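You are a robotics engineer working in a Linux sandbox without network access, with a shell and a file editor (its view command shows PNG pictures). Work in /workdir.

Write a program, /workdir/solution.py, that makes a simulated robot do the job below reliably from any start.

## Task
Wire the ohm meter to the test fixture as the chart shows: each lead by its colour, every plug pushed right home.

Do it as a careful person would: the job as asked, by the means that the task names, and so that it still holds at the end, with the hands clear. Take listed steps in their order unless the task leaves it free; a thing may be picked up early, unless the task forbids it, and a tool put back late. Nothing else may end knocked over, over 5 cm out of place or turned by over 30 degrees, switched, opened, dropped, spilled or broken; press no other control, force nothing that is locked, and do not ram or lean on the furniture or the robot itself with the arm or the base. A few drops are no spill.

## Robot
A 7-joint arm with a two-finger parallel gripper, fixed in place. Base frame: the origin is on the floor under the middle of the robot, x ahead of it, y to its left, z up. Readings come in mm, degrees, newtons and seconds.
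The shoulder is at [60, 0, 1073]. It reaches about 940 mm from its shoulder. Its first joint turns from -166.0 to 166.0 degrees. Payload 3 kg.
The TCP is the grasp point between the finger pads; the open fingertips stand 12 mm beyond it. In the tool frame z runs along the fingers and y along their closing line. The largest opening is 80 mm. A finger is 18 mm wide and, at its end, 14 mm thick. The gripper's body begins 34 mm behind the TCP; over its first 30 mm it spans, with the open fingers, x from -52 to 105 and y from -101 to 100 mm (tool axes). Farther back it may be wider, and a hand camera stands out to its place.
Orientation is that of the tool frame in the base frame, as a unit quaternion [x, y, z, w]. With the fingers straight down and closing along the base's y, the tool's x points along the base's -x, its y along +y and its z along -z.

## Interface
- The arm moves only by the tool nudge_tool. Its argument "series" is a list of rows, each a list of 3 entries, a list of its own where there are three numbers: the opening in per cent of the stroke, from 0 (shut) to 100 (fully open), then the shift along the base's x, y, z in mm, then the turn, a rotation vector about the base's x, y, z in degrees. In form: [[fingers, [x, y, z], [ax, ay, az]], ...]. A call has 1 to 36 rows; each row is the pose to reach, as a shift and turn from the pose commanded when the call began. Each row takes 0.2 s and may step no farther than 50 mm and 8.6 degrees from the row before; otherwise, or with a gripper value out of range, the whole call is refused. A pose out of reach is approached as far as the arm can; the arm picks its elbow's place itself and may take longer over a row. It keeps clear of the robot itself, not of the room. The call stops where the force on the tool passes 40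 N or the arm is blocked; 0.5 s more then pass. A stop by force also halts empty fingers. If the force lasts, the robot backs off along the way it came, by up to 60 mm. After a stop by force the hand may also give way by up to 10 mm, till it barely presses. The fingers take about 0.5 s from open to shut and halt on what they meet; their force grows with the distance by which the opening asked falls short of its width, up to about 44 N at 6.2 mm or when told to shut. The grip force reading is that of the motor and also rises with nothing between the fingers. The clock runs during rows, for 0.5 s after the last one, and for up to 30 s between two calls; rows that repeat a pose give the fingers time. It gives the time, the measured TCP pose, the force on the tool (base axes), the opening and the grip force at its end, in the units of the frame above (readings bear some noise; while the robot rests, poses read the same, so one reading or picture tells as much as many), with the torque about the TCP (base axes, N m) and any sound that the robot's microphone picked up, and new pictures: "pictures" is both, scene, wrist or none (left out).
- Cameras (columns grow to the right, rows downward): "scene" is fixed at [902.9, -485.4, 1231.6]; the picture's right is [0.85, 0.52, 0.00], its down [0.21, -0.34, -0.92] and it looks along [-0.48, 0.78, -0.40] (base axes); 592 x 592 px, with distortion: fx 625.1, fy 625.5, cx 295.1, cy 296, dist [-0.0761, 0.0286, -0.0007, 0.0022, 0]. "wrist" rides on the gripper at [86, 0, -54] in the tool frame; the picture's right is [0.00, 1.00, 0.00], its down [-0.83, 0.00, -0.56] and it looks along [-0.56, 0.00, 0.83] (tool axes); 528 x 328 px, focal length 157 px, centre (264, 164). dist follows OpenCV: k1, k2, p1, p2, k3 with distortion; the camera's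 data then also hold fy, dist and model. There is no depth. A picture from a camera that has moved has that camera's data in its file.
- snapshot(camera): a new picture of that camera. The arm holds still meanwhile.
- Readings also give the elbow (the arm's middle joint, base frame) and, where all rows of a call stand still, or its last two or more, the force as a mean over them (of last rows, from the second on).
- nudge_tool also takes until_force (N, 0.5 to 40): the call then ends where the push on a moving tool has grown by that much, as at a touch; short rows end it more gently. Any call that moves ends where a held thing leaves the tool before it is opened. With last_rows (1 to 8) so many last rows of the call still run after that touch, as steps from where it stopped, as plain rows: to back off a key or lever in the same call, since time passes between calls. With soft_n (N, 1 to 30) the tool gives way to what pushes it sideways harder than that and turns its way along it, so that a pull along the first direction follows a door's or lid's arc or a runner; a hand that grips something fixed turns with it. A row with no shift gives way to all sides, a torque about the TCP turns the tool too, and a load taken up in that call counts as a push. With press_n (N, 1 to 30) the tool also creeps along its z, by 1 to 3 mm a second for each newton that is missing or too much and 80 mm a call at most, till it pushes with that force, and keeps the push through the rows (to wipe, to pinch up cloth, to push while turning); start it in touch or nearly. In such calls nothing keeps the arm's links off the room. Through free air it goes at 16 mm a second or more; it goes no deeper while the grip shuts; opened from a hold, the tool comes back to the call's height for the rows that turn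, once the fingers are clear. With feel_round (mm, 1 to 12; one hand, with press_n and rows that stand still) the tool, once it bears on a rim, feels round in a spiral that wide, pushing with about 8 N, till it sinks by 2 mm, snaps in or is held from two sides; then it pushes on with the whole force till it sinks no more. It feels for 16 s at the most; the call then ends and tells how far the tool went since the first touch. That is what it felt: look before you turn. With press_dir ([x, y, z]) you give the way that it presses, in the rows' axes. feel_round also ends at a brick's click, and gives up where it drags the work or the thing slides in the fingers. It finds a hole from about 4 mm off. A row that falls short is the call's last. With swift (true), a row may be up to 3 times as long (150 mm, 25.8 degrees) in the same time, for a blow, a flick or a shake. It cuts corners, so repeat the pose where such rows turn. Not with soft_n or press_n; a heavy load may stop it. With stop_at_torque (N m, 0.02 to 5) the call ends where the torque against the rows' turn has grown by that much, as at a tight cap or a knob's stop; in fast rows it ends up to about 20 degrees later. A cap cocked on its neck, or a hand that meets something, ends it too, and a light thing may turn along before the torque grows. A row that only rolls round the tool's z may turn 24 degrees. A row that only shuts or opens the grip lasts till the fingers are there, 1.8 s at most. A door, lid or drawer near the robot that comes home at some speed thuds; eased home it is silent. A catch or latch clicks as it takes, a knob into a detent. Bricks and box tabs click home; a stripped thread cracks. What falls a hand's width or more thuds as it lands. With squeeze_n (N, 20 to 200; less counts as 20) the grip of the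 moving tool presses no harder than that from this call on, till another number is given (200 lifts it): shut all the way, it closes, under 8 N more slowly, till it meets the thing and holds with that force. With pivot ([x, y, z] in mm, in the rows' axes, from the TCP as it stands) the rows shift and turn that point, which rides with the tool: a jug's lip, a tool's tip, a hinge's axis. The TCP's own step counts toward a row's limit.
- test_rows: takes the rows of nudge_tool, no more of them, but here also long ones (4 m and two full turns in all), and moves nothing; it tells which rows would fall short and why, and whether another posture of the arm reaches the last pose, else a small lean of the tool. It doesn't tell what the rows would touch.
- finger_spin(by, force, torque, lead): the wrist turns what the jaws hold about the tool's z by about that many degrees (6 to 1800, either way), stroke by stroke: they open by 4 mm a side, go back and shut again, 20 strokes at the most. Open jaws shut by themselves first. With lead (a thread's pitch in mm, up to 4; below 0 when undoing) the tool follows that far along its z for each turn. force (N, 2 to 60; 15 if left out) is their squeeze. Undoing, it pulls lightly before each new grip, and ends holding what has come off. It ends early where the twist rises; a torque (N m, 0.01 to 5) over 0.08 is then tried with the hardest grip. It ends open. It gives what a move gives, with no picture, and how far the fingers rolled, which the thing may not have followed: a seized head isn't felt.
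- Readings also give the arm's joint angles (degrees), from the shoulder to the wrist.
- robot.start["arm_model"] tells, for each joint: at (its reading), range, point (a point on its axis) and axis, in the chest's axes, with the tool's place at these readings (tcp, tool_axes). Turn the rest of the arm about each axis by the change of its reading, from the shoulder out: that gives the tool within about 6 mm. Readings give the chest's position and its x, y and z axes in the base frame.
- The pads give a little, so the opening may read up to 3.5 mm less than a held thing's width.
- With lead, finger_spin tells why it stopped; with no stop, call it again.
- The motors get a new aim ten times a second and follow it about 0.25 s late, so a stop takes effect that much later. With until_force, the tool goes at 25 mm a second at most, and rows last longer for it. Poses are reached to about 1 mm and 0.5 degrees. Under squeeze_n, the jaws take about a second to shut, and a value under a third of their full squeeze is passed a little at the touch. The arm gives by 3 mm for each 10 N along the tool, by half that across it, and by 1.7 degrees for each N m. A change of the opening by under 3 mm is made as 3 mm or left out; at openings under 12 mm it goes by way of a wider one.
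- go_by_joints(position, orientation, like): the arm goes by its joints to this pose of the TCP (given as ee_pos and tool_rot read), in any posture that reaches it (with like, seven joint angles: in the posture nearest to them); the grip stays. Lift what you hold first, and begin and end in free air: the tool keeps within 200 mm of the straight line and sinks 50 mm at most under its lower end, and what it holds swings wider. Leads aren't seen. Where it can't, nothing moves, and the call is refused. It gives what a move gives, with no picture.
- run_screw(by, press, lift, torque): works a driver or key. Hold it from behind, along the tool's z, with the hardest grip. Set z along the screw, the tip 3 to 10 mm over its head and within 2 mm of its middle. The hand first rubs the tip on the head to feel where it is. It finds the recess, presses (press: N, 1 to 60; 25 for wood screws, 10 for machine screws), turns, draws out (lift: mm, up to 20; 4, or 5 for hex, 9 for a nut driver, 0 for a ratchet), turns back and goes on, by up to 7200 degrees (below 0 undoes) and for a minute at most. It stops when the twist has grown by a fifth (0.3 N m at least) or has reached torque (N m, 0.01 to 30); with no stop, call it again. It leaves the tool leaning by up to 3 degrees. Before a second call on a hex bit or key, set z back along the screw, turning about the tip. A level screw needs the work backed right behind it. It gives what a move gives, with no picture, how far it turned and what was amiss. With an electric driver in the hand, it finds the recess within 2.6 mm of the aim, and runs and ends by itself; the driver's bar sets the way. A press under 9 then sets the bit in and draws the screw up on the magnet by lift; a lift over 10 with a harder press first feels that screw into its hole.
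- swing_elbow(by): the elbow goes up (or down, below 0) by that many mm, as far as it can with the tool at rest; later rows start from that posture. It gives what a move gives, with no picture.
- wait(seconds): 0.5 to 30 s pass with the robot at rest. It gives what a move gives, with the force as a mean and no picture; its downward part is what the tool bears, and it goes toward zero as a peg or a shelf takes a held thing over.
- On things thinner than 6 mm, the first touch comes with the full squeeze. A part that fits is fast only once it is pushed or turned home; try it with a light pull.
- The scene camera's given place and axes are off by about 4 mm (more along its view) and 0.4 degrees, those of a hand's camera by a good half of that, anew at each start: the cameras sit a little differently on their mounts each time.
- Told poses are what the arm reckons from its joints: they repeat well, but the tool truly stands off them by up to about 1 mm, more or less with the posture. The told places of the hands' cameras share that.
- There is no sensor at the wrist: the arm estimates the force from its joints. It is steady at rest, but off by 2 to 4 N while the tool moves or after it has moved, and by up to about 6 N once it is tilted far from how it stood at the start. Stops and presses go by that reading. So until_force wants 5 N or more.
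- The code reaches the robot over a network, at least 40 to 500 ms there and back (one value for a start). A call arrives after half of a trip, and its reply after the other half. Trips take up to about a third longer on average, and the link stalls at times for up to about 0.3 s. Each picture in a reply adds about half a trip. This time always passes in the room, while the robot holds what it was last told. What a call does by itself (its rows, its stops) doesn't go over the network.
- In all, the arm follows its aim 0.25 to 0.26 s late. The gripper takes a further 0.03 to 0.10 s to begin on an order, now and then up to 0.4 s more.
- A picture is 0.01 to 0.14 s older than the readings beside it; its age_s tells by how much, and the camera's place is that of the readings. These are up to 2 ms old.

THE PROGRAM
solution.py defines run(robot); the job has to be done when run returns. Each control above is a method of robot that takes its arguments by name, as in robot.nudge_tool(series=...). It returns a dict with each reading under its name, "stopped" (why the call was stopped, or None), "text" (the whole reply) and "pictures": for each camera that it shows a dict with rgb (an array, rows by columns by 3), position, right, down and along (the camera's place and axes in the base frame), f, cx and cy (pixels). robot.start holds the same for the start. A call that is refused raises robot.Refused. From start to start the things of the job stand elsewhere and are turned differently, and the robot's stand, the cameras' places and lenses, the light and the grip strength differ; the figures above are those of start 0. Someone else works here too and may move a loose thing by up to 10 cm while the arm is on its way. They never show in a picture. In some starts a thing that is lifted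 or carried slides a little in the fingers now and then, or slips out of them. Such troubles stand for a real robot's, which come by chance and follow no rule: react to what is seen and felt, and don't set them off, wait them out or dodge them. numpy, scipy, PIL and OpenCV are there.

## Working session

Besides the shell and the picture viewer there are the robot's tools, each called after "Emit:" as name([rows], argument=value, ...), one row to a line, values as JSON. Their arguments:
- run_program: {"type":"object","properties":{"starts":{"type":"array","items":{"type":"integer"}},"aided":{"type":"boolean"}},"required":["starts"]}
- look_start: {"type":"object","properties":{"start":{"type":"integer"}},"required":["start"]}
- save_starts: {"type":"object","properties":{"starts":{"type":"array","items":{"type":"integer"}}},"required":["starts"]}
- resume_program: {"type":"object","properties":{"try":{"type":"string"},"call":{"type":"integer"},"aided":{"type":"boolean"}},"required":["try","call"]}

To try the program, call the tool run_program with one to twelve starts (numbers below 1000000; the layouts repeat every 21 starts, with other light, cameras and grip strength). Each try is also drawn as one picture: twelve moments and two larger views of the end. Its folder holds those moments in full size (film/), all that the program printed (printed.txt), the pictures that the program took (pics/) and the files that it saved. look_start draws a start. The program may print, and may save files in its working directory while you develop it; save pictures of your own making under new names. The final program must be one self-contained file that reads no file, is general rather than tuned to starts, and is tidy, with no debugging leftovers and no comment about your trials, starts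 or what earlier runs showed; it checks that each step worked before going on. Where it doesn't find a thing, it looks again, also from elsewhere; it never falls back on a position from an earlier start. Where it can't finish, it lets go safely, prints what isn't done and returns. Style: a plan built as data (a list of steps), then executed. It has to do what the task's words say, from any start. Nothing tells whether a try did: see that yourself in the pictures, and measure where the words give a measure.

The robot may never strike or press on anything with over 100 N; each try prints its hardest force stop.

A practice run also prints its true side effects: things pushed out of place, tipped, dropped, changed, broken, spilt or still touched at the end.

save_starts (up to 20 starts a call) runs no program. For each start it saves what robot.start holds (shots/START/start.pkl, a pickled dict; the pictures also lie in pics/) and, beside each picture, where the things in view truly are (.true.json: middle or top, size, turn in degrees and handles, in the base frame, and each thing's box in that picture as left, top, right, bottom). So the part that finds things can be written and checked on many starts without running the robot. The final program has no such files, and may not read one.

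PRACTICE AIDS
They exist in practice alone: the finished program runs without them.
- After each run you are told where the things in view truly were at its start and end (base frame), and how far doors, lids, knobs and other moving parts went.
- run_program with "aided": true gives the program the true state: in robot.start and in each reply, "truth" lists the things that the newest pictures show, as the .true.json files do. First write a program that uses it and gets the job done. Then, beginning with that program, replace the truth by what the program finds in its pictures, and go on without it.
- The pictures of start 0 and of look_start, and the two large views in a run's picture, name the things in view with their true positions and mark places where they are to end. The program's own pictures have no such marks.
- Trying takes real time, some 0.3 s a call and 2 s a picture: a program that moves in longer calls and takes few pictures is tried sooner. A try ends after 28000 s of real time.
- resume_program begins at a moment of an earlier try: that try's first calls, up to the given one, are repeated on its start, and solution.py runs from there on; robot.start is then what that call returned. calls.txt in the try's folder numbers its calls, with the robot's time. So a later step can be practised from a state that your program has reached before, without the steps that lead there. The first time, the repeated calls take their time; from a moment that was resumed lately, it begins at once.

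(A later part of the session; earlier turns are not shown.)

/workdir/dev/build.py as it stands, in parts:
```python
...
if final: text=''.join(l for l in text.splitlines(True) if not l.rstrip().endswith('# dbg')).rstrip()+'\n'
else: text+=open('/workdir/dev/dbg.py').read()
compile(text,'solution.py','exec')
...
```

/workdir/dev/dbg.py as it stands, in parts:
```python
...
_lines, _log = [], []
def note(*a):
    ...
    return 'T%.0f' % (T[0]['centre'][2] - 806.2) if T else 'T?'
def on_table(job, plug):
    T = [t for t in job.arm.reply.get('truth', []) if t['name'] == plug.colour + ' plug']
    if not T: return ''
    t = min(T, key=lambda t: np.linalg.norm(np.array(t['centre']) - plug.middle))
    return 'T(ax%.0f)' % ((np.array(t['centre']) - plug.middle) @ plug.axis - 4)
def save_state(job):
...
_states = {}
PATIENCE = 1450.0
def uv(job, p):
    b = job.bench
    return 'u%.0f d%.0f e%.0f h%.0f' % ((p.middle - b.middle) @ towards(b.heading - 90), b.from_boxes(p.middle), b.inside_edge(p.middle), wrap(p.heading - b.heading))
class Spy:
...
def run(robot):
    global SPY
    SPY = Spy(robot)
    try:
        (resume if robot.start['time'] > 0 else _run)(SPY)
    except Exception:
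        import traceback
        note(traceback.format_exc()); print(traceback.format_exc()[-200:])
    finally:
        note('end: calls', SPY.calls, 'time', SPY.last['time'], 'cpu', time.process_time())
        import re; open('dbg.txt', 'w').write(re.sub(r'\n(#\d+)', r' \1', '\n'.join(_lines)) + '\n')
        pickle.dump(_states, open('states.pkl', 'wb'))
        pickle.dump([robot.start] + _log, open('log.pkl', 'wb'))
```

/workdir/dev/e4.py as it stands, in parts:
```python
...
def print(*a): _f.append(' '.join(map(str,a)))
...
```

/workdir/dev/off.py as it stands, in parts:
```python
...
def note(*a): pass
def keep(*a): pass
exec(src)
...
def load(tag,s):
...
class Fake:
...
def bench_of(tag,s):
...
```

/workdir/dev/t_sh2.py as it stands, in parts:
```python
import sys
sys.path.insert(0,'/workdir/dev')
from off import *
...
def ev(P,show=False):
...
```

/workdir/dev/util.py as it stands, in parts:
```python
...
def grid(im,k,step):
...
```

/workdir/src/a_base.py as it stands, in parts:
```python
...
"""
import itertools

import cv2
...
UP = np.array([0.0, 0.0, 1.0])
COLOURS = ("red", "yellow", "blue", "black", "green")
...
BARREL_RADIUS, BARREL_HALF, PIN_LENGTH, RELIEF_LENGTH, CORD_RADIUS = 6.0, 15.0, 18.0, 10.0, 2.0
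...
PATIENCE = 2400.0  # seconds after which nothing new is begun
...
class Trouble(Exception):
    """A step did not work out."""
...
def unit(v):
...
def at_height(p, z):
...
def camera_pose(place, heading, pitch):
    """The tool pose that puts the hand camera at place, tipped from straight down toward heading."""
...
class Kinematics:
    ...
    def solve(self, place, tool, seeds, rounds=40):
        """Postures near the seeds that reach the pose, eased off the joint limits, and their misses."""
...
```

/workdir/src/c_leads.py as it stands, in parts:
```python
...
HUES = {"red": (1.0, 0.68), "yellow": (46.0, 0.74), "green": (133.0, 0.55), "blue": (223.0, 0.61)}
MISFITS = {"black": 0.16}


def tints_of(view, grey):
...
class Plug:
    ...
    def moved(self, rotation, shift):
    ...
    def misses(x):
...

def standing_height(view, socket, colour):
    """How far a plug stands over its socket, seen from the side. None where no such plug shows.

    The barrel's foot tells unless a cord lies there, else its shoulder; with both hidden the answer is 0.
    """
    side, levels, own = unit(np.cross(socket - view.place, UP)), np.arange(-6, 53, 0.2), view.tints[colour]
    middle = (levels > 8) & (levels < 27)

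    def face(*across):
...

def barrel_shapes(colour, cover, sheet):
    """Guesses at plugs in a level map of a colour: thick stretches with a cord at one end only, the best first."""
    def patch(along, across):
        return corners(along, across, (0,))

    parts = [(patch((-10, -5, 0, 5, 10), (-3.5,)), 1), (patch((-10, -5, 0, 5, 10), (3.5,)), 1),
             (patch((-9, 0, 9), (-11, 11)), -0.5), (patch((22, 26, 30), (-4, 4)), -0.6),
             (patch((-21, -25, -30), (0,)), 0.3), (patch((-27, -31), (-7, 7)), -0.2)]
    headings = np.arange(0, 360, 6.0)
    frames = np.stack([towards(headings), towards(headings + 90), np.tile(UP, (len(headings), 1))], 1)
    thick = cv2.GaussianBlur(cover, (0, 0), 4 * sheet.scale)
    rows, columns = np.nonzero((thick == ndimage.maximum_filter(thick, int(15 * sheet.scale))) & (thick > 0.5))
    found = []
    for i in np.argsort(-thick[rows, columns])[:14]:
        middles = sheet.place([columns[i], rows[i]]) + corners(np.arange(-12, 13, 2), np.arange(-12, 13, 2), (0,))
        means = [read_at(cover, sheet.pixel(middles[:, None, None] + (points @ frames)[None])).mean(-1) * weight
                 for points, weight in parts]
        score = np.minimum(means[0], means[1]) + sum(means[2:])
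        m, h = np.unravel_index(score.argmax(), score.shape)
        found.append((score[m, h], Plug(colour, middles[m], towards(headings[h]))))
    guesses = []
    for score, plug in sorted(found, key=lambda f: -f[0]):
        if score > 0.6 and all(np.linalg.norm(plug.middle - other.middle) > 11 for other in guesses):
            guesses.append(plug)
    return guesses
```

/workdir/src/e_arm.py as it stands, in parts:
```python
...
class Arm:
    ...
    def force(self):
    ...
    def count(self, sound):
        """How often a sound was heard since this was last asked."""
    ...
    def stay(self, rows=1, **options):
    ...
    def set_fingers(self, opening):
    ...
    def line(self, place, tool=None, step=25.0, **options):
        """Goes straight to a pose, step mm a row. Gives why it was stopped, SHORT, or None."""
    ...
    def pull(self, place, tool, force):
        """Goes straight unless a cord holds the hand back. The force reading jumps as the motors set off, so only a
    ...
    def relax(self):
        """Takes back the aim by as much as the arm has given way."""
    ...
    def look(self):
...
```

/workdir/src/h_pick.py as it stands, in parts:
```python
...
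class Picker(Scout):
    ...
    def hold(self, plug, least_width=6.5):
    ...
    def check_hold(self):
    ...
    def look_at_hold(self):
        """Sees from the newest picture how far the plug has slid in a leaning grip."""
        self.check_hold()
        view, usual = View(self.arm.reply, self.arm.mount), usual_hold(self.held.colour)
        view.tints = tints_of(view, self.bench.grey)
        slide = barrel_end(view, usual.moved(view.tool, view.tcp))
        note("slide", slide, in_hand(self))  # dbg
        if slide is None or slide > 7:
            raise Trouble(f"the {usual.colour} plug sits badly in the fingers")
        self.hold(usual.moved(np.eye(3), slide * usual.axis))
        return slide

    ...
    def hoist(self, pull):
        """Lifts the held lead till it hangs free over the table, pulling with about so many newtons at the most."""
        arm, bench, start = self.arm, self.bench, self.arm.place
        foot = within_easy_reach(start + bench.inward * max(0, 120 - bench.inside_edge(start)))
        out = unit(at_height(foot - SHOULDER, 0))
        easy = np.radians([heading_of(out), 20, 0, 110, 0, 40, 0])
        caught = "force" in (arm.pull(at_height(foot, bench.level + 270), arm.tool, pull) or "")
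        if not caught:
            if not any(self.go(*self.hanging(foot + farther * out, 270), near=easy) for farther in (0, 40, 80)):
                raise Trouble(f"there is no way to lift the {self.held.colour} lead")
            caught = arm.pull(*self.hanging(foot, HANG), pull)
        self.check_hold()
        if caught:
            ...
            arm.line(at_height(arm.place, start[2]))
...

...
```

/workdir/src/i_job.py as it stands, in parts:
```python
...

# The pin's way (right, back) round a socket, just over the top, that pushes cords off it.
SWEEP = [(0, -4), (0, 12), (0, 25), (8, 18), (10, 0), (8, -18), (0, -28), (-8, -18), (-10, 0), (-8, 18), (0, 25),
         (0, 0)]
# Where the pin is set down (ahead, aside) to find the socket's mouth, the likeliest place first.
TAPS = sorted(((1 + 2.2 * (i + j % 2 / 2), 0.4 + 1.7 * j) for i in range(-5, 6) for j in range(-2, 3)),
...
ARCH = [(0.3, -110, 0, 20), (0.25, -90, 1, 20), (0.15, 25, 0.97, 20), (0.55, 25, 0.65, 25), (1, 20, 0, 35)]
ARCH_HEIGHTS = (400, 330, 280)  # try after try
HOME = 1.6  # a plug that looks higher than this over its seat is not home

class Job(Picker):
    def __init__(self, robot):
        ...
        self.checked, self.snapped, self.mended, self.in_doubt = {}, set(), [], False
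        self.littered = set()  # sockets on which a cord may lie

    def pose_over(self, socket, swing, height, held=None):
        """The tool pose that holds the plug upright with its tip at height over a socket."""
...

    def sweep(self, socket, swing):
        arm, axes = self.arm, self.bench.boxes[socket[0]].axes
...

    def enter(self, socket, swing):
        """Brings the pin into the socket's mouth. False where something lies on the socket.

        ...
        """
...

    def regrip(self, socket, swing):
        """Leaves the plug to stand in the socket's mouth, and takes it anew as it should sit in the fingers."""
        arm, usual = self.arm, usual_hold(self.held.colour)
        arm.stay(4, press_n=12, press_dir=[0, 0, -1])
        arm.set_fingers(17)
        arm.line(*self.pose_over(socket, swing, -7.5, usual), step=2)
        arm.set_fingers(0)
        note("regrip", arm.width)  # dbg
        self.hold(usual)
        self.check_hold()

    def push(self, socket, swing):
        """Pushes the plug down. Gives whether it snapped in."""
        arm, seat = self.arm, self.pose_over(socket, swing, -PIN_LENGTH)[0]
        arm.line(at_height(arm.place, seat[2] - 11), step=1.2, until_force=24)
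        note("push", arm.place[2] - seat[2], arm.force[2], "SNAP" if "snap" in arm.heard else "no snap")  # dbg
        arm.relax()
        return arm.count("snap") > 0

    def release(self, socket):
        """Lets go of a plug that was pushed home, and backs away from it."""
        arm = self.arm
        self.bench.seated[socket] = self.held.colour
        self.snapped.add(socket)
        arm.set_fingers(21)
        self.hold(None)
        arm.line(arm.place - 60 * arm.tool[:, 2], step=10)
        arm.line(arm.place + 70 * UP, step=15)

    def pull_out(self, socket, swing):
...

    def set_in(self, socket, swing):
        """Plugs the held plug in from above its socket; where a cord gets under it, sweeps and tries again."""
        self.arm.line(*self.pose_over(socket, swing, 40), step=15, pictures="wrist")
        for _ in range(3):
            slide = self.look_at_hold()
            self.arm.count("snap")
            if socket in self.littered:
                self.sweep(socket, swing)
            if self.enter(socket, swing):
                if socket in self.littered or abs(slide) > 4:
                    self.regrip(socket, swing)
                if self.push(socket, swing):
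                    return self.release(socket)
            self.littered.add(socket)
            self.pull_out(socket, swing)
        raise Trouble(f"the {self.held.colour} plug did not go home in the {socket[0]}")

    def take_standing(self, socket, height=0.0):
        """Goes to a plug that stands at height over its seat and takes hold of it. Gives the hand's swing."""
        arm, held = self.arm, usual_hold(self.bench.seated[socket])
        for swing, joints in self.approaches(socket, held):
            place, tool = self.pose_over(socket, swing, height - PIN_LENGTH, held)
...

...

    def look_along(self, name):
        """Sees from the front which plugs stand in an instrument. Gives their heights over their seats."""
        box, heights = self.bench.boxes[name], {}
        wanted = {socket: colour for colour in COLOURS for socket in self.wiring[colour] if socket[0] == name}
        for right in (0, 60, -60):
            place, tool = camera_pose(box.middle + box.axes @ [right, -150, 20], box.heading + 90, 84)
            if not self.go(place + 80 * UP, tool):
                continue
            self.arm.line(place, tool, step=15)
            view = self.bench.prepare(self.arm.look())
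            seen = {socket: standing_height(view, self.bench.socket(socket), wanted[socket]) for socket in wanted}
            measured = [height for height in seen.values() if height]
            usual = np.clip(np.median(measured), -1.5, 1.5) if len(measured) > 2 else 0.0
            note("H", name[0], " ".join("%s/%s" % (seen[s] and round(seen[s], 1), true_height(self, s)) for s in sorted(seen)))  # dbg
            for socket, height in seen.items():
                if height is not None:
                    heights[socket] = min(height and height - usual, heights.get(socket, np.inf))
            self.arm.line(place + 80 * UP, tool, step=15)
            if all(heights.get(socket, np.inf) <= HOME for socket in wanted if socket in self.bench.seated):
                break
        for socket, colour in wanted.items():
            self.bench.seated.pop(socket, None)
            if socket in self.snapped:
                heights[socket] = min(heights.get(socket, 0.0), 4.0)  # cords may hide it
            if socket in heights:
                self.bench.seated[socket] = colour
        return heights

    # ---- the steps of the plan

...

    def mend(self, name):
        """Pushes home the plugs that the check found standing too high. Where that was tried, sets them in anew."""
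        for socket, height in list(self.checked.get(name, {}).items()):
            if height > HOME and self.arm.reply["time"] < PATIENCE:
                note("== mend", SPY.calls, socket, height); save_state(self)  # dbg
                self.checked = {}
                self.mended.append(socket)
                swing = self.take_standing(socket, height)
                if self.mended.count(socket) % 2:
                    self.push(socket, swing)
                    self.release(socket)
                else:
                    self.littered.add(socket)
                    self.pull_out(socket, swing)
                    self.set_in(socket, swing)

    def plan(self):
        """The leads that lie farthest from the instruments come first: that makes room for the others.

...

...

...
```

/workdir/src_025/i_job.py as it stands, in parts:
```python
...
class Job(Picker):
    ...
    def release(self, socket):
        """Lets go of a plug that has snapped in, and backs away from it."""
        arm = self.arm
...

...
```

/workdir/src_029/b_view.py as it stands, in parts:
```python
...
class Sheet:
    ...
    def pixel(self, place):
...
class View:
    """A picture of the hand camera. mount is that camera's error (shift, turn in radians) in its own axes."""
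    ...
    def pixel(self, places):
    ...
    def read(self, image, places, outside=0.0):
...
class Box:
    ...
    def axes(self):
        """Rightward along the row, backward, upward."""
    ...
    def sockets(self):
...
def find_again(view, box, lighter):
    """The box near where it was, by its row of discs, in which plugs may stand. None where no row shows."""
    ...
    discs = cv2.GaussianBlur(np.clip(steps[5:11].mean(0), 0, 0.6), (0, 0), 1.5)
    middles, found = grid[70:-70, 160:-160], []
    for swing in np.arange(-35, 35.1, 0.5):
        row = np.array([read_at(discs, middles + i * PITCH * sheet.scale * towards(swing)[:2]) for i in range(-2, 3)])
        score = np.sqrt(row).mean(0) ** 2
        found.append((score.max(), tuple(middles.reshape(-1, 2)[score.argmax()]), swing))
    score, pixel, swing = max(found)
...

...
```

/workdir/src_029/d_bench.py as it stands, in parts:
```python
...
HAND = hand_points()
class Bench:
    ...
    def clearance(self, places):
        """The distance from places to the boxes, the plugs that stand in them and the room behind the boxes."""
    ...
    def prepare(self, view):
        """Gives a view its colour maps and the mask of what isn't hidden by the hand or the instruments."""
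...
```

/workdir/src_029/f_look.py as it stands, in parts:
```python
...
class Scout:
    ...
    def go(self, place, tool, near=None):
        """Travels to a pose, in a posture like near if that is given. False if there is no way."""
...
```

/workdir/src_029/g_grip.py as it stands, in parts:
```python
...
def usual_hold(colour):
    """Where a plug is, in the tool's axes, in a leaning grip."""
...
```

```bash
cd /workdir && cp -r src src_034 && python3 - <<'EOF'
import sys
sys.path.insert(0,'/workdir/dev')
from ed import Ed
import os
os.chdir('/workdir')
def between(path,a,b,new):
    s=open(path).read(); i=s.index(a); j=s.index(b,i); open(path,'w').write(s[:i]+new+s[j:])
def rep(path,a,b):
    s=open(path).read(); assert s.count(a)==1,(a,s.count(a)); open(path,'w').write(s.replace(a,b))
C,J='src/c_leads.py','src/i_job.py'
between(C,'def standing_height','def barrel_shapes','''def shoulder_marks(view, socket, colour):
    """For each of HEIGHTS over its seat, how well a plug's shoulder shows there from the side. None if no plug does.

    Its foot would not tell: cords lie in front of it, and under it if it is not home.
    """
    side, own = unit(np.cross(socket - view.place, UP)), view.tints[colour]
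    barrel, shoulder = np.arange(10, 27, 0.5), 2 * BARREL_HALF - 1.2 + HEIGHTS

    def face(levels, *across):
        return socket + levels[:, None, None] * UP + np.outer(across, side) + 3 * np.cross(side, UP)

    shift = max(np.outer(np.arange(-3, 3.1, 0.25), side),
                key=lambda s: view.read(own, face(barrel, -4.8, 4.8, -7.2, 7.2) + s).mean(0) @ [1, 1, -1, -1])
    painted = view.read(own, face(barrel, -4, -1.5, 1.5, 4) + shift).mean(1) > 0.4
    if painted.mean() < 0.3:
        return None
    image = np.log(view.rgb + 0.1)
    paint = np.median(view.read(image, face(barrel[painted], -4, 4) + shift), 0)
    below, above = (np.mean([np.linalg.norm(view.read(image, face(shoulder + way * step, -4, 4) + shift) - paint, axis=-1)
                             for step in (0.2, 0.7, 1.2, 1.7)], 0) for way in (-1, 1))
    return (np.maximum(above - below, 0) / (above + below + 0.3) * np.exp(-2 * below)).mean(1)


''')
rep(C,'MISFITS = {"black": 0.16}\n','MISFITS = {"black": 0.16}\nHEIGHTS = np.arange(-3, 15, 0.2)  # at which a plug may seem to stand over its seat\n')
between(J,"# The pin's way (right, back) round","# Where the pin is set down",'''# Ways (right, back, up) of the pin's tip about a socket that push cords behind it, or draw them to the front.
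PUSH_BACK = [(0, -55, 45), (0, -55, 1.5), (0, 26, 1.5), (8, 26, 1.5), (-8, 26, 1.5)]
DRAW_FORWARD = [(0, 24, 45), (0, 24, 1.5), (0, -45, 1.5), (0, -90, -12), (0, -90, 45), (0, 0, 45)]
CLEARINGS = [(PUSH_BACK, 0), (DRAW_FORWARD, 0), (PUSH_BACK, 1), (DRAW_FORWARD, -1)]  # with the side to swing to
''')
rep(J,'HOME = 1.6  # a plug that looks higher than this over its seat is not home','HOME = 1.9  # a plug that stays higher than this over its seat is not home')
rep(J,'        self.littered = set()  # sockets on which a cord may lie\n','        self.misses = collections.Counter()  # how often a plug did not go home in each socket\n')
rep('src/a_base.py','import itertools\n','import collections\nimport itertools\n')
between(J,'    def sweep(self','    def enter(self','''    def widest_swing(self, socket, side, otherwise):
        for swing in range(24 * side, 0, -6 * side) if side else ():
            seat, tool = self.pose_over(socket, swing, -PIN_LENGTH)
            miss = self.arm.kinematics.solve(seat, tool, [self.arm.joints])[1][0]
            if miss < 1 and self.bench.clearance(seat + HAND @ tool.T).min() > 0.5:
                return swing
        return otherwise

    def clear(self, socket, swing):
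        """Moves cords off a socket with the held plug, each time in another way. Gives the hand's new swing."""
        path, side = CLEARINGS[(self.misses[socket] - 1) % len(CLEARINGS)]
        swing = self.widest_swing(socket, side, swing)
        place, tool = self.pose_over(socket, swing, 0)
        note("clear", socket, self.misses[socket], swing)  # dbg
        for point in path:
            if self.arm.pull(place + self.bench.boxes[socket[0]].axes @ point, tool, 7):
                note("  stop", point, (self.arm.place - place) @ self.bench.boxes[socket[0]].axes, self.arm.force)  # dbg
                self.arm.relax()
        self.check_hold()
        return swing

''')
between(J,'    def regrip(self','    def release(self','''    def regrip(self, socket, swing):
        """Takes the plug anew, straight and higher up, if it can be left to stand in the socket's mouth."""
        arm, usual = self.arm, usual_hold(self.held.colour)
        arm.stay(4, press_n=11, press_dir=[0, 0, -1])
        note("deep", self.pose_over(socket, swing, 0)[0][2] - arm.place[2], arm.heard)  # dbg
        if "snap" in arm.heard or arm.place[2] > self.pose_over(socket, swing, -8)[0][2]:
            return
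        higher = usual.moved(np.eye(3), 3 * usual.axis)
        arm.set_fingers(17)
        arm.line(*self.pose_over(socket, swing, -7.5, higher), step=2)
        arm.set_fingers(0)
        note("regrip", arm.width)  # dbg
        self.hold(higher)
        self.check_hold()

    def push(self, socket, swing):
        """Pushes the plug down. Gives whether it went all the way: it may snap in with a cord under it."""
        arm, seat = self.arm, self.pose_over(socket, swing, -PIN_LENGTH)[0]
        arm.line(at_height(arm.place, seat[2] - 11), step=1.2, until_force=24)
        first = (arm.place[2] - seat[2], arm.force[2])  # dbg
        arm.relax()
        note("push", arm.place[2] - seat[2], arm.force[2], "SNAP" if "snap" in arm.heard else "no snap", *first)  # dbg
        if arm.count("snap"):
            self.snapped.add(socket)
        return socket in self.snapped and arm.place[2] < seat[2] + HOME

''')
rep(J,'        self.snapped.add(socket)\n        arm.set_fingers(21)','        arm.set_fingers(21)')
rep(J,'"""Lets go of a plug that was pushed home, and backs away from it."""','"""Lets go of a plug that has snapped in, and backs away from it."""')
between(J,'    def set_in(self','    def take_standing','''    def set_in(self, socket, swing):
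        """Plugs the held plug in from above its socket; where a cord gets in the way, clears it and tries again.

        A plug that only snaps in short of home at the last try is left for the check to find.
        """
        self.arm.line(*self.pose_over(socket, swing, 40), step=15, pictures="wrist")
        for tries_left in range(len(CLEARINGS), -1, -1):
            slide = self.look_at_hold()
            self.arm.count("snap")
            if self.misses[socket]:
                swing = self.clear(socket, swing)
            if self.enter(socket, swing):
                if self.misses[socket] or abs(slide) > 4:
                    self.regrip(socket, swing)
                if self.push(socket, swing) or (socket in self.snapped and not tries_left):
                    return self.release(socket)
            self.misses[socket] += 1
            self.pull_out(socket, swing)
        raise Trouble(f"the {self.held.colour} plug did not go home in the {socket[0]}")

''')
between(J,'    def look_along(self','    # ---- the steps of the plan','''    def look_along(self, name):
        """Sees from the front which plugs stand in an instrument. Gives their heights over their seats."""
        box, marks = self.bench.boxes[name], {}
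        wanted = {socket: colour for colour in COLOURS for socket in self.wiring[colour] if socket[0] == name}
        for right in (0, 45, -45):
            place, tool = camera_pose(box.middle + box.axes @ [right, -128, 20], box.heading + 90, 84)
            if self.go(place + 80 * UP, tool):
                self.arm.line(place, tool, step=15)
                view = self.bench.prepare(self.arm.look())
                self.arm.line(place + 80 * UP, tool, step=15)
                seen = {socket: shoulder_marks(view, self.bench.socket(socket), wanted[socket]) for socket in wanted}
                note("H", name[0], " ".join("%s/%s" % (None if seen[s] is None else round(HEIGHTS[seen[s].argmax()], 1), true_height_in(self, s)) for s in sorted(seen)))  # dbg
                marks.update({socket: marks.get(socket, 0) + mark for socket, mark in seen.items() if mark is not None})
        heights = {socket: HEIGHTS[mark.argmax()] for socket, mark in marks.items()}
        usual = np.clip(np.median(list(heights.values())), -1.8, 1.8) if len(heights) > 2 else 0.0
        heights = {socket: height - usual for socket, height in heights.items()}
        for socket, colour in wanted.items():
            self.bench.seated.pop(socket, None)
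            if socket in self.snapped:
                heights[socket] = min(heights.get(socket, 0.0), 6.0)  # cords may hide it
            if socket in heights:
                self.bench.seated[socket] = colour
        note("HH", name[0], " ".join("%.1f" % heights.get(s, np.nan) for s in sorted(wanted)))  # dbg
        return heights

''')
between(J,'    def mend(self','    def plan(self','''    def mend(self, name):
        """Pushes home the plugs that the check found standing too high, or else sets them in anew."""
        for socket, height in list(self.checked.get(name, {}).items()):
            if height > HOME and self.arm.reply["time"] < PATIENCE:
                note("== mend", SPY.calls, socket, height); save_state(self)  # dbg
                self.checked = {}
                self.mended.append(socket)
                swing = self.take_standing(socket, height)
                if self.mended.count(socket) == 1 and self.push(socket, swing):
                    self.release(socket)
                else:
                    self.misses[socket] += 1
                    self.pull_out(socket, swing)
                    self.set_in(socket, swing)

''')
rep('src/h_pick.py','for farther in (0, 40, 80)):','for farther in range(0, 161, 40)):')
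rep('src/h_pick.py','slide is None or slide > 7:','slide is None or slide > 8:')
rep('src/b_view.py','        score = np.sqrt(row).mean(0) ** 2\n','        score = np.sqrt(row).mean(0) ** 2 * nearness\n')
rep('src/b_view.py','    middles, found = grid[70:-70, 160:-160], []\n','    middles, found = grid[70:-70, 160:-160], []\n    nearness = 1 - 0.005 * np.linalg.norm(middles - sheet.pixel(box.middle), axis=-1) / sheet.scale\n')
rep('dev/dbg.py','def on_table(','''def true_height_in(job, socket):
    p = job.bench.socket(socket)
    T = [t for t in _log[-1].get('truth', []) if 'plug' in t['name'] and np.linalg.norm((np.array(t['centre']) - p)[:2]) < 9]
    return 'T%.0f' % (T[0]['centre'][2] - 806.0) if T else 'T?'
def on_table(''')
EOF
cat > dev/t_chk.py <<'EOF'
import sys
sys.path.insert(0,'/workdir/dev')
from t_sh2 import *
import t_sh2
def sh(view,socket,colour,P):
    m=shoulder_marks(view,socket,colour)
    return (None,0) if m is None else (HEIGHTS[m.argmax()],m.max()-m[abs(HEIGHTS-HEIGHTS[m.argmax()])>2].max())
t_sh2.sh=sh
t=time.time(); ev({}); print(time.time()-t)
log=load('034',76); b=bench_of('034',76)
for n,name in ((80,'meter'),(82,'fixture'),(83,'fixture'),(92,'meter'),(94,'fixture')):
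    f=find_again(View(log[n],b.mount),b.boxes[name],name=='fixture'); print(n,f and np.linalg.norm(f.sockets()-b.boxes[name].sockets(),axis=1).max())
j=Job(Fake(log[0])); j.bench=b
for name in b.boxes:
  for i in range(5):
    s=(name,i); b.seated={k:c for k,c in b.colour.items() if k!=s}; j.held=usual_hold('red')
    ok=[sw for sw in range(-36,37,6) if b.clearance((lambda st:st[0]+HAND@st[1].T)(j.pose_over(s,sw,-PIN_LENGTH))).min()>0.5]; print(s,ok[0],ok[-1],end='; ')
EOF
python3 dev/t_chk.py; python3 - <<'EOF'
import pickle
for s in (93,74,73,76,83):
    st=pickle.load(open(f'/workdir/runs/034_start{s}/log.pkl','rb'))[0]; print(s, round(sum(st['pictures']['scene']['position']),1))
EOF
```

```text
n 337 >1: 16 >1.6: 9 6 bias -1.2 0.0 1.6
0.9084362983703613
80 0.0
82 1.5524794016738983
83 0.0
92 0.0
94 1.5524794016738983
('meter', 0) -36 18; ('meter', 1) -36 18; ('meter', 2) -18 18; ('meter', 3) -18 36; ('meter', 4) -18 36; ('fixture', 0) -36 18; ('fixture', 1) -36 18; ('fixture', 2) -18 18; ('fixture', 3) -18 36; ('fixture', 4) -18 36; 93 1289.1
74 1647.6
73 1868.4
76 1323.4
83 1642.5
```

```bash
cd /workdir && cat > dev/t_cl.py <<'EOF'
import sys
sys.path.insert(0,'/workdir/dev')
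from off import *
log=load('034',76); b=bench_of('034',76)
j=Job(Fake(log[0])); j.bench=b; j.held=usual_hold('red')
for s in (('meter',2),('meter',4),('fixture',0),('fixture',2)):
    b.seated={k:c for k,c in b.colour.items() if k!=s}
    for sw in (0,12,18,-18,24,-24):
        place,tool=j.pose_over(s,sw,0)
        print(s,sw,[round(float(b.clearance(place+b.boxes[s[0]].axes@p+HAND@tool.T).min())) for p in [(0,0,-18)]+PUSH_BACK+DRAW_FORWARD[:4]])
EOF
python3 dev/t_cl.py; grep -n "def clearance" -A16 src/d_bench.py | cut -c1-140; grep -n "^HAND" -B1 -A6 src/a_base.py | cut -c1-140
```

```text
('meter', 2) 0 [22, 105, 80, 17, 17, 17, 49, 18, 71, 103]
('meter', 2) 12 [11, 91, 64, 2, 4, 1, 44, 4, 56, 87]
('meter', 2) 18 [6, 84, 56, 1, 0, 2, 43, 0, 48, 78]
('meter', 2) -18 [6, 84, 56, 1, 2, 0, 43, 0, 48, 78]
('meter', 2) 24 [-2, 76, 48, 4, 3, 2, 44, 3, 41, 69]
('meter', 2) -24 [-2, 76, 48, 4, 2, 3, 44, 3, 41, 69]
('meter', 4) 0 [22, 105, 80, 17, 17, 17, 49, 18, 71, 103]
('meter', 4) 12 [29, 110, 80, 22, 23, 21, 53, 23, 72, 97]
('meter', 4) 18 [25, 107, 77, 19, 21, 18, 51, 20, 70, 94]
('meter', 4) -18 [6, 79, 54, 1, 2, 0, 43, 0, 46, 78]
('meter', 4) 24 [17, 98, 72, 13, 12, 10, 47, 14, 64, 90]
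('meter', 4) -24 [-2, 70, 46, 4, 2, 3, 44, 3, 37, 69]
('fixture', 0) 0 [-3, 76, 48, 6, 6, 7, 45, 6, 40, 73]
('fixture', 0) 12 [11, 89, 62, 2, 0, 1, 44, 3, 54, 85]
('fixture', 0) 18 [6, 79, 54, 1, 0, 2, 43, 0, 46, 78]
('fixture', 0) -18 [0, 55, 25, 16, 20, 8, 43, 16, 19, 43]
('fixture', 0) 24 [-2, 70, 46, 4, 3, 2, 44, 3, 37, 69]
('fixture', 0) -24 [-3, 50, 18, 6, 14, -2, 40, 6, 12, 34]
('fixture', 2) 0 [22, 102, 71, 17, 17, 17, 49, 18, 67, 85]
('fixture', 2) 12 [11, 91, 64, 2, 4, 1, 44, 4, 56, 87]
('fixture', 2) 18 [6, 84, 56, 1, 0, 2, 43, 0, 48, 78]
('fixture', 2) -18 [6, 79, 56, 1, 2, 0, 43, 0, 48, 58]
('fixture', 2) 24 [-2, 76, 48, 4, 3, 2, 44, 3, 41, 69]
('fixture', 2) -24 [-2, 74, 48, 4, 2, 3, 44, 3, 41, 51]
58:    def clearance(self, places):
59-        """The distance from places to the boxes, the plugs that stand in them and the room behind the boxes."""
60-        gaps = [self.from_boxes(places)]
61-        for name in self.seated:
62-            offset = places - self.socket(name)
63-            gaps.append(np.hypot(np.linalg.norm(offset[..., :2], axis=-1),
64-                                 np.maximum(offset[..., 2] - PLUG_HEIGHT, 0)) - BARREL_RADIUS)
65-        local = (places - self.boxes["fixture"].middle) @ self.boxes["fixture"].axes
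66-        gaps.append(np.maximum.reduce([abs(local[..., 0]) - 60, 35 - local[..., 1], local[..., 2] - 24]))
67-        offset = places - self.spot(0, -BOX_BACK)
68-        gaps.append(np.maximum(-offset @ towards(self.heading), abs(offset @ towards(self.heading - 90)) - 300))
69-        return np.minimum.reduce(gaps)
70-
71-    def prepare(self, view):
72-        """Gives a view its colour maps and the mask of what isn't hidden by the hand or the instruments."""
73-        hidden = np.zeros(view.open.shape, bool)
74-        for name, box in self.boxes.items():
```

```bash
cd /workdir && python3 - <<'EOF'
def rep(path,a,b):
    s=open(path).read(); assert s.count(a)==1,(a,s.count(a)); open(path,'w').write(s.replace(a,b))
J='src/i_job.py'
rep(J,'range(24 * side, 0, -6 * side)','range(18 * side, 0, -6 * side)')
rep(J,'''        for point in path:
            if self.arm.pull(place + self.bench.boxes[socket[0]].axes @ point, tool, 7):
''','''        for point in path:
            spots = place + (point * np.linspace([1, 1, 1], [0, 0, 1], 9)) @ self.bench.boxes[socket[0]].axes.T
            room = self.bench.clearance(spots[:, None] + HAND @ tool.T).min(1)
            if self.arm.pull(spots[np.minimum(room, 4).argmax()], tool, 7):
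''')
rep('dev/dbg.py','''    SPY = Spy(robot)
''','''    SPY = Spy(robot)
    if HARD and robot.start['time'] == 0 and round(sum(robot.start['pictures']['scene']['position']), 1) not in NATURAL:
        ARCH[2:] = [(0.15, 0, 0.97, 20), (0.55, -5, 0.65, 25), (1, -5, 0, 35)]; note('HARD')
''')
rep('dev/dbg.py','PATIENCE = 1450.0\n','PATIENCE = 1450.0\nHARD, NATURAL = True, (1289.1, 1647.6, 1868.4, 1323.4, 1642.5)\n')
EOF
python3 dev/build.py final && python3 dev/lint.py; cat > dev/t_dry.py <<'EOF'
"""dry run of clear / regrip / push / look_along with a stub robot"""
import sys
sys.path.insert(0,'/workdir/dev')
from off import *
def true_height_in(*a): return ''
log=load('034',83); b=bench_of('034',83)
class R:
    Refused=KeyError
    def __init__(s): s.start=log[0]; s.r=dict(log[72])
    def nudge_tool(s,series,**k):
        g,d,w=series[-1]; r=dict(s.r); r['ee_pos']=(np.array(r['ee_pos'])+d).tolist(); r['tool_rot']=(Rotation.from_rotvec(w,degrees=True)*Rotation.from_quat(r['tool_rot'])).as_quat().tolist()
        r['stopped']=None; s.r=r; print('  ',len(series),(np.array(r['ee_pos'])-P0)@A,k); return r
r=R(); j=Job(r); j.bench=b; j.arm.reply=r.r; j.hold(usual_hold('red')); s=('fixture',1); b.seated={k:c for k,c in b.colour.items() if k!=s}
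P0=j.pose_over(s,6,0)[0]; A=b.boxes['fixture'].axes
for m in (1,2,3,4):
    j.misses[s]=m; print(j.clear(s,6))
j.arm.line(*j.pose_over(s,0,-10)); j.regrip(s,0); print(j.push(s,0))
j.wiring=b.wiring; j.go=lambda *a,**k:True; j.arm.line=lambda *a,**k:None; it=iter((79,80,81)); j.arm.look=lambda:View(log[next(it)],b.mount); j.snapped=set(b.colour)
print(j.look_along('fixture'))
EOF
python3 dev/t_dry.py 2>&1 | tail -42 | cut -c1-200; python3 dev/build.py
```

```text
1784 lines
undefined set()
long [(540, 122)]
   5 [  0. -55.  45.] {'until_force': 7}
   4 [  0.  -55.    1.5] {'until_force': 7}
   7 [-0.  26.   1.5] {'until_force': 7}
   1 [ 8.  26.   1.5] {'until_force': 7}
   2 [-8.  26.   1.5] {'until_force': 7}
6
   4 [-0. 24. 45.] {'until_force': 7}
   4 [-0.  24.   1.5] {'until_force': 7}
   6 [ -0.  -45.    1.5] {'until_force': 7}
   4 [ -0. -90. -12.] {'until_force': 7}
   5 [ -0. -90.  45.] {'until_force': 7}
   8 [ 0.  0. 45.] {'until_force': 7}
6
   5 [  2.  -54.6  45. ] {'until_force': 7}
   4 [  2.  -54.6   1.5] {'until_force': 7}
   6 [ 2.  13.4  1.5] {'until_force': 7}
   1 [4.  6.9 1.5] {'until_force': 7}
   1 [-2.  13.4  1.5] {'until_force': 7}
18
   7 [-4.  24.4 45. ] {'until_force': 7}
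   4 [-4.  24.4  1.5] {'until_force': 7}
   6 [ -4.  -44.6   1.5] {'until_force': 7}
   4 [ -4.  -89.6 -12. ] {'until_force': 7}
   5 [ -4.  -89.6  45. ] {'until_force': 7}
   8 [-4.   0.4 45. ] {'until_force': 7}
-18
   4 [ -1.   -0.1 -10. ] {}
   4 [ -1.   -0.1 -10. ] {'press_n': 11, 'press_dir': [0, 0, -1]}
   2 [ -1.   -0.1 -10. ] {}
   3 [-1.  -0.1 -4.5] {}
   2 [-1.  -0.1 -4.5] {}
   18 [ -1.   -0.1 -26. ] {'until_force': 24}
   2 [ -1.1   0.4 -26. ] {}
False
Traceback (most recent call last):
  File "/workdir/dev/t_dry.py", line 19, in <module>
    print(j.look_along('fixture'))
          ~~~~~~~~~~~~^^^^^^^^^^^
  File "<string>", line 1713, in look_along
  File "<string>", line 1713, in <genexpr>
NameError: name 'true_height_in' is not defined
1892 lines
```

```bash
cd /workdir && sed -i 's/^def keep(\*a): pass/def keep(*a): pass\ndef true_height_in(*a): return ""/' dev/off.py && python3 dev/t_dry.py 2>&1 | tail -2 | cut -c1-250; python3 - <<'EOF'
p='/workdir/src/c_leads.py'; s=open(p).read()
a='''    below, above = (np.mean([np.linalg.norm(view.read(image, face(shoulder + way * step, -4, 4) + shift) - paint, axis=-1)
                             for step in (0.2, 0.7, 1.2, 1.7)], 0) for way in (-1, 1))
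'''
b='''    strips = [[view.read(image, face(shoulder + way * step, -4, 4) + shift) for step in (0.2, 0.7, 1.2, 1.7)]
              for way in (-1, 1)]
    below, above = np.linalg.norm(np.array(strips) - paint, axis=-1).mean(1)
'''
assert a in s; open(p,'w').write(s.replace(a,b))
EOF
python3 dev/t_dry.py 2>&1 | tail -1 | cut -c1-250; python3 dev/build.py
```

```text
False
{('fixture', 1): np.float64(5.600000000000005), ('fixture', 0): np.float64(-0.6000000000000005), ('fixture', 3): np.float64(0.0), ('fixture', 4): np.float64(-0.20000000000000018), ('fixture', 2): np.float64(0.0)}
{('fixture', 1): np.float64(5.600000000000005), ('fixture', 0): np.float64(-0.6000000000000005), ('fixture', 3): np.float64(0.0), ('fixture', 4): np.float64(-0.20000000000000018), ('fixture', 2): np.float64(0.0)}
1893 lines
```

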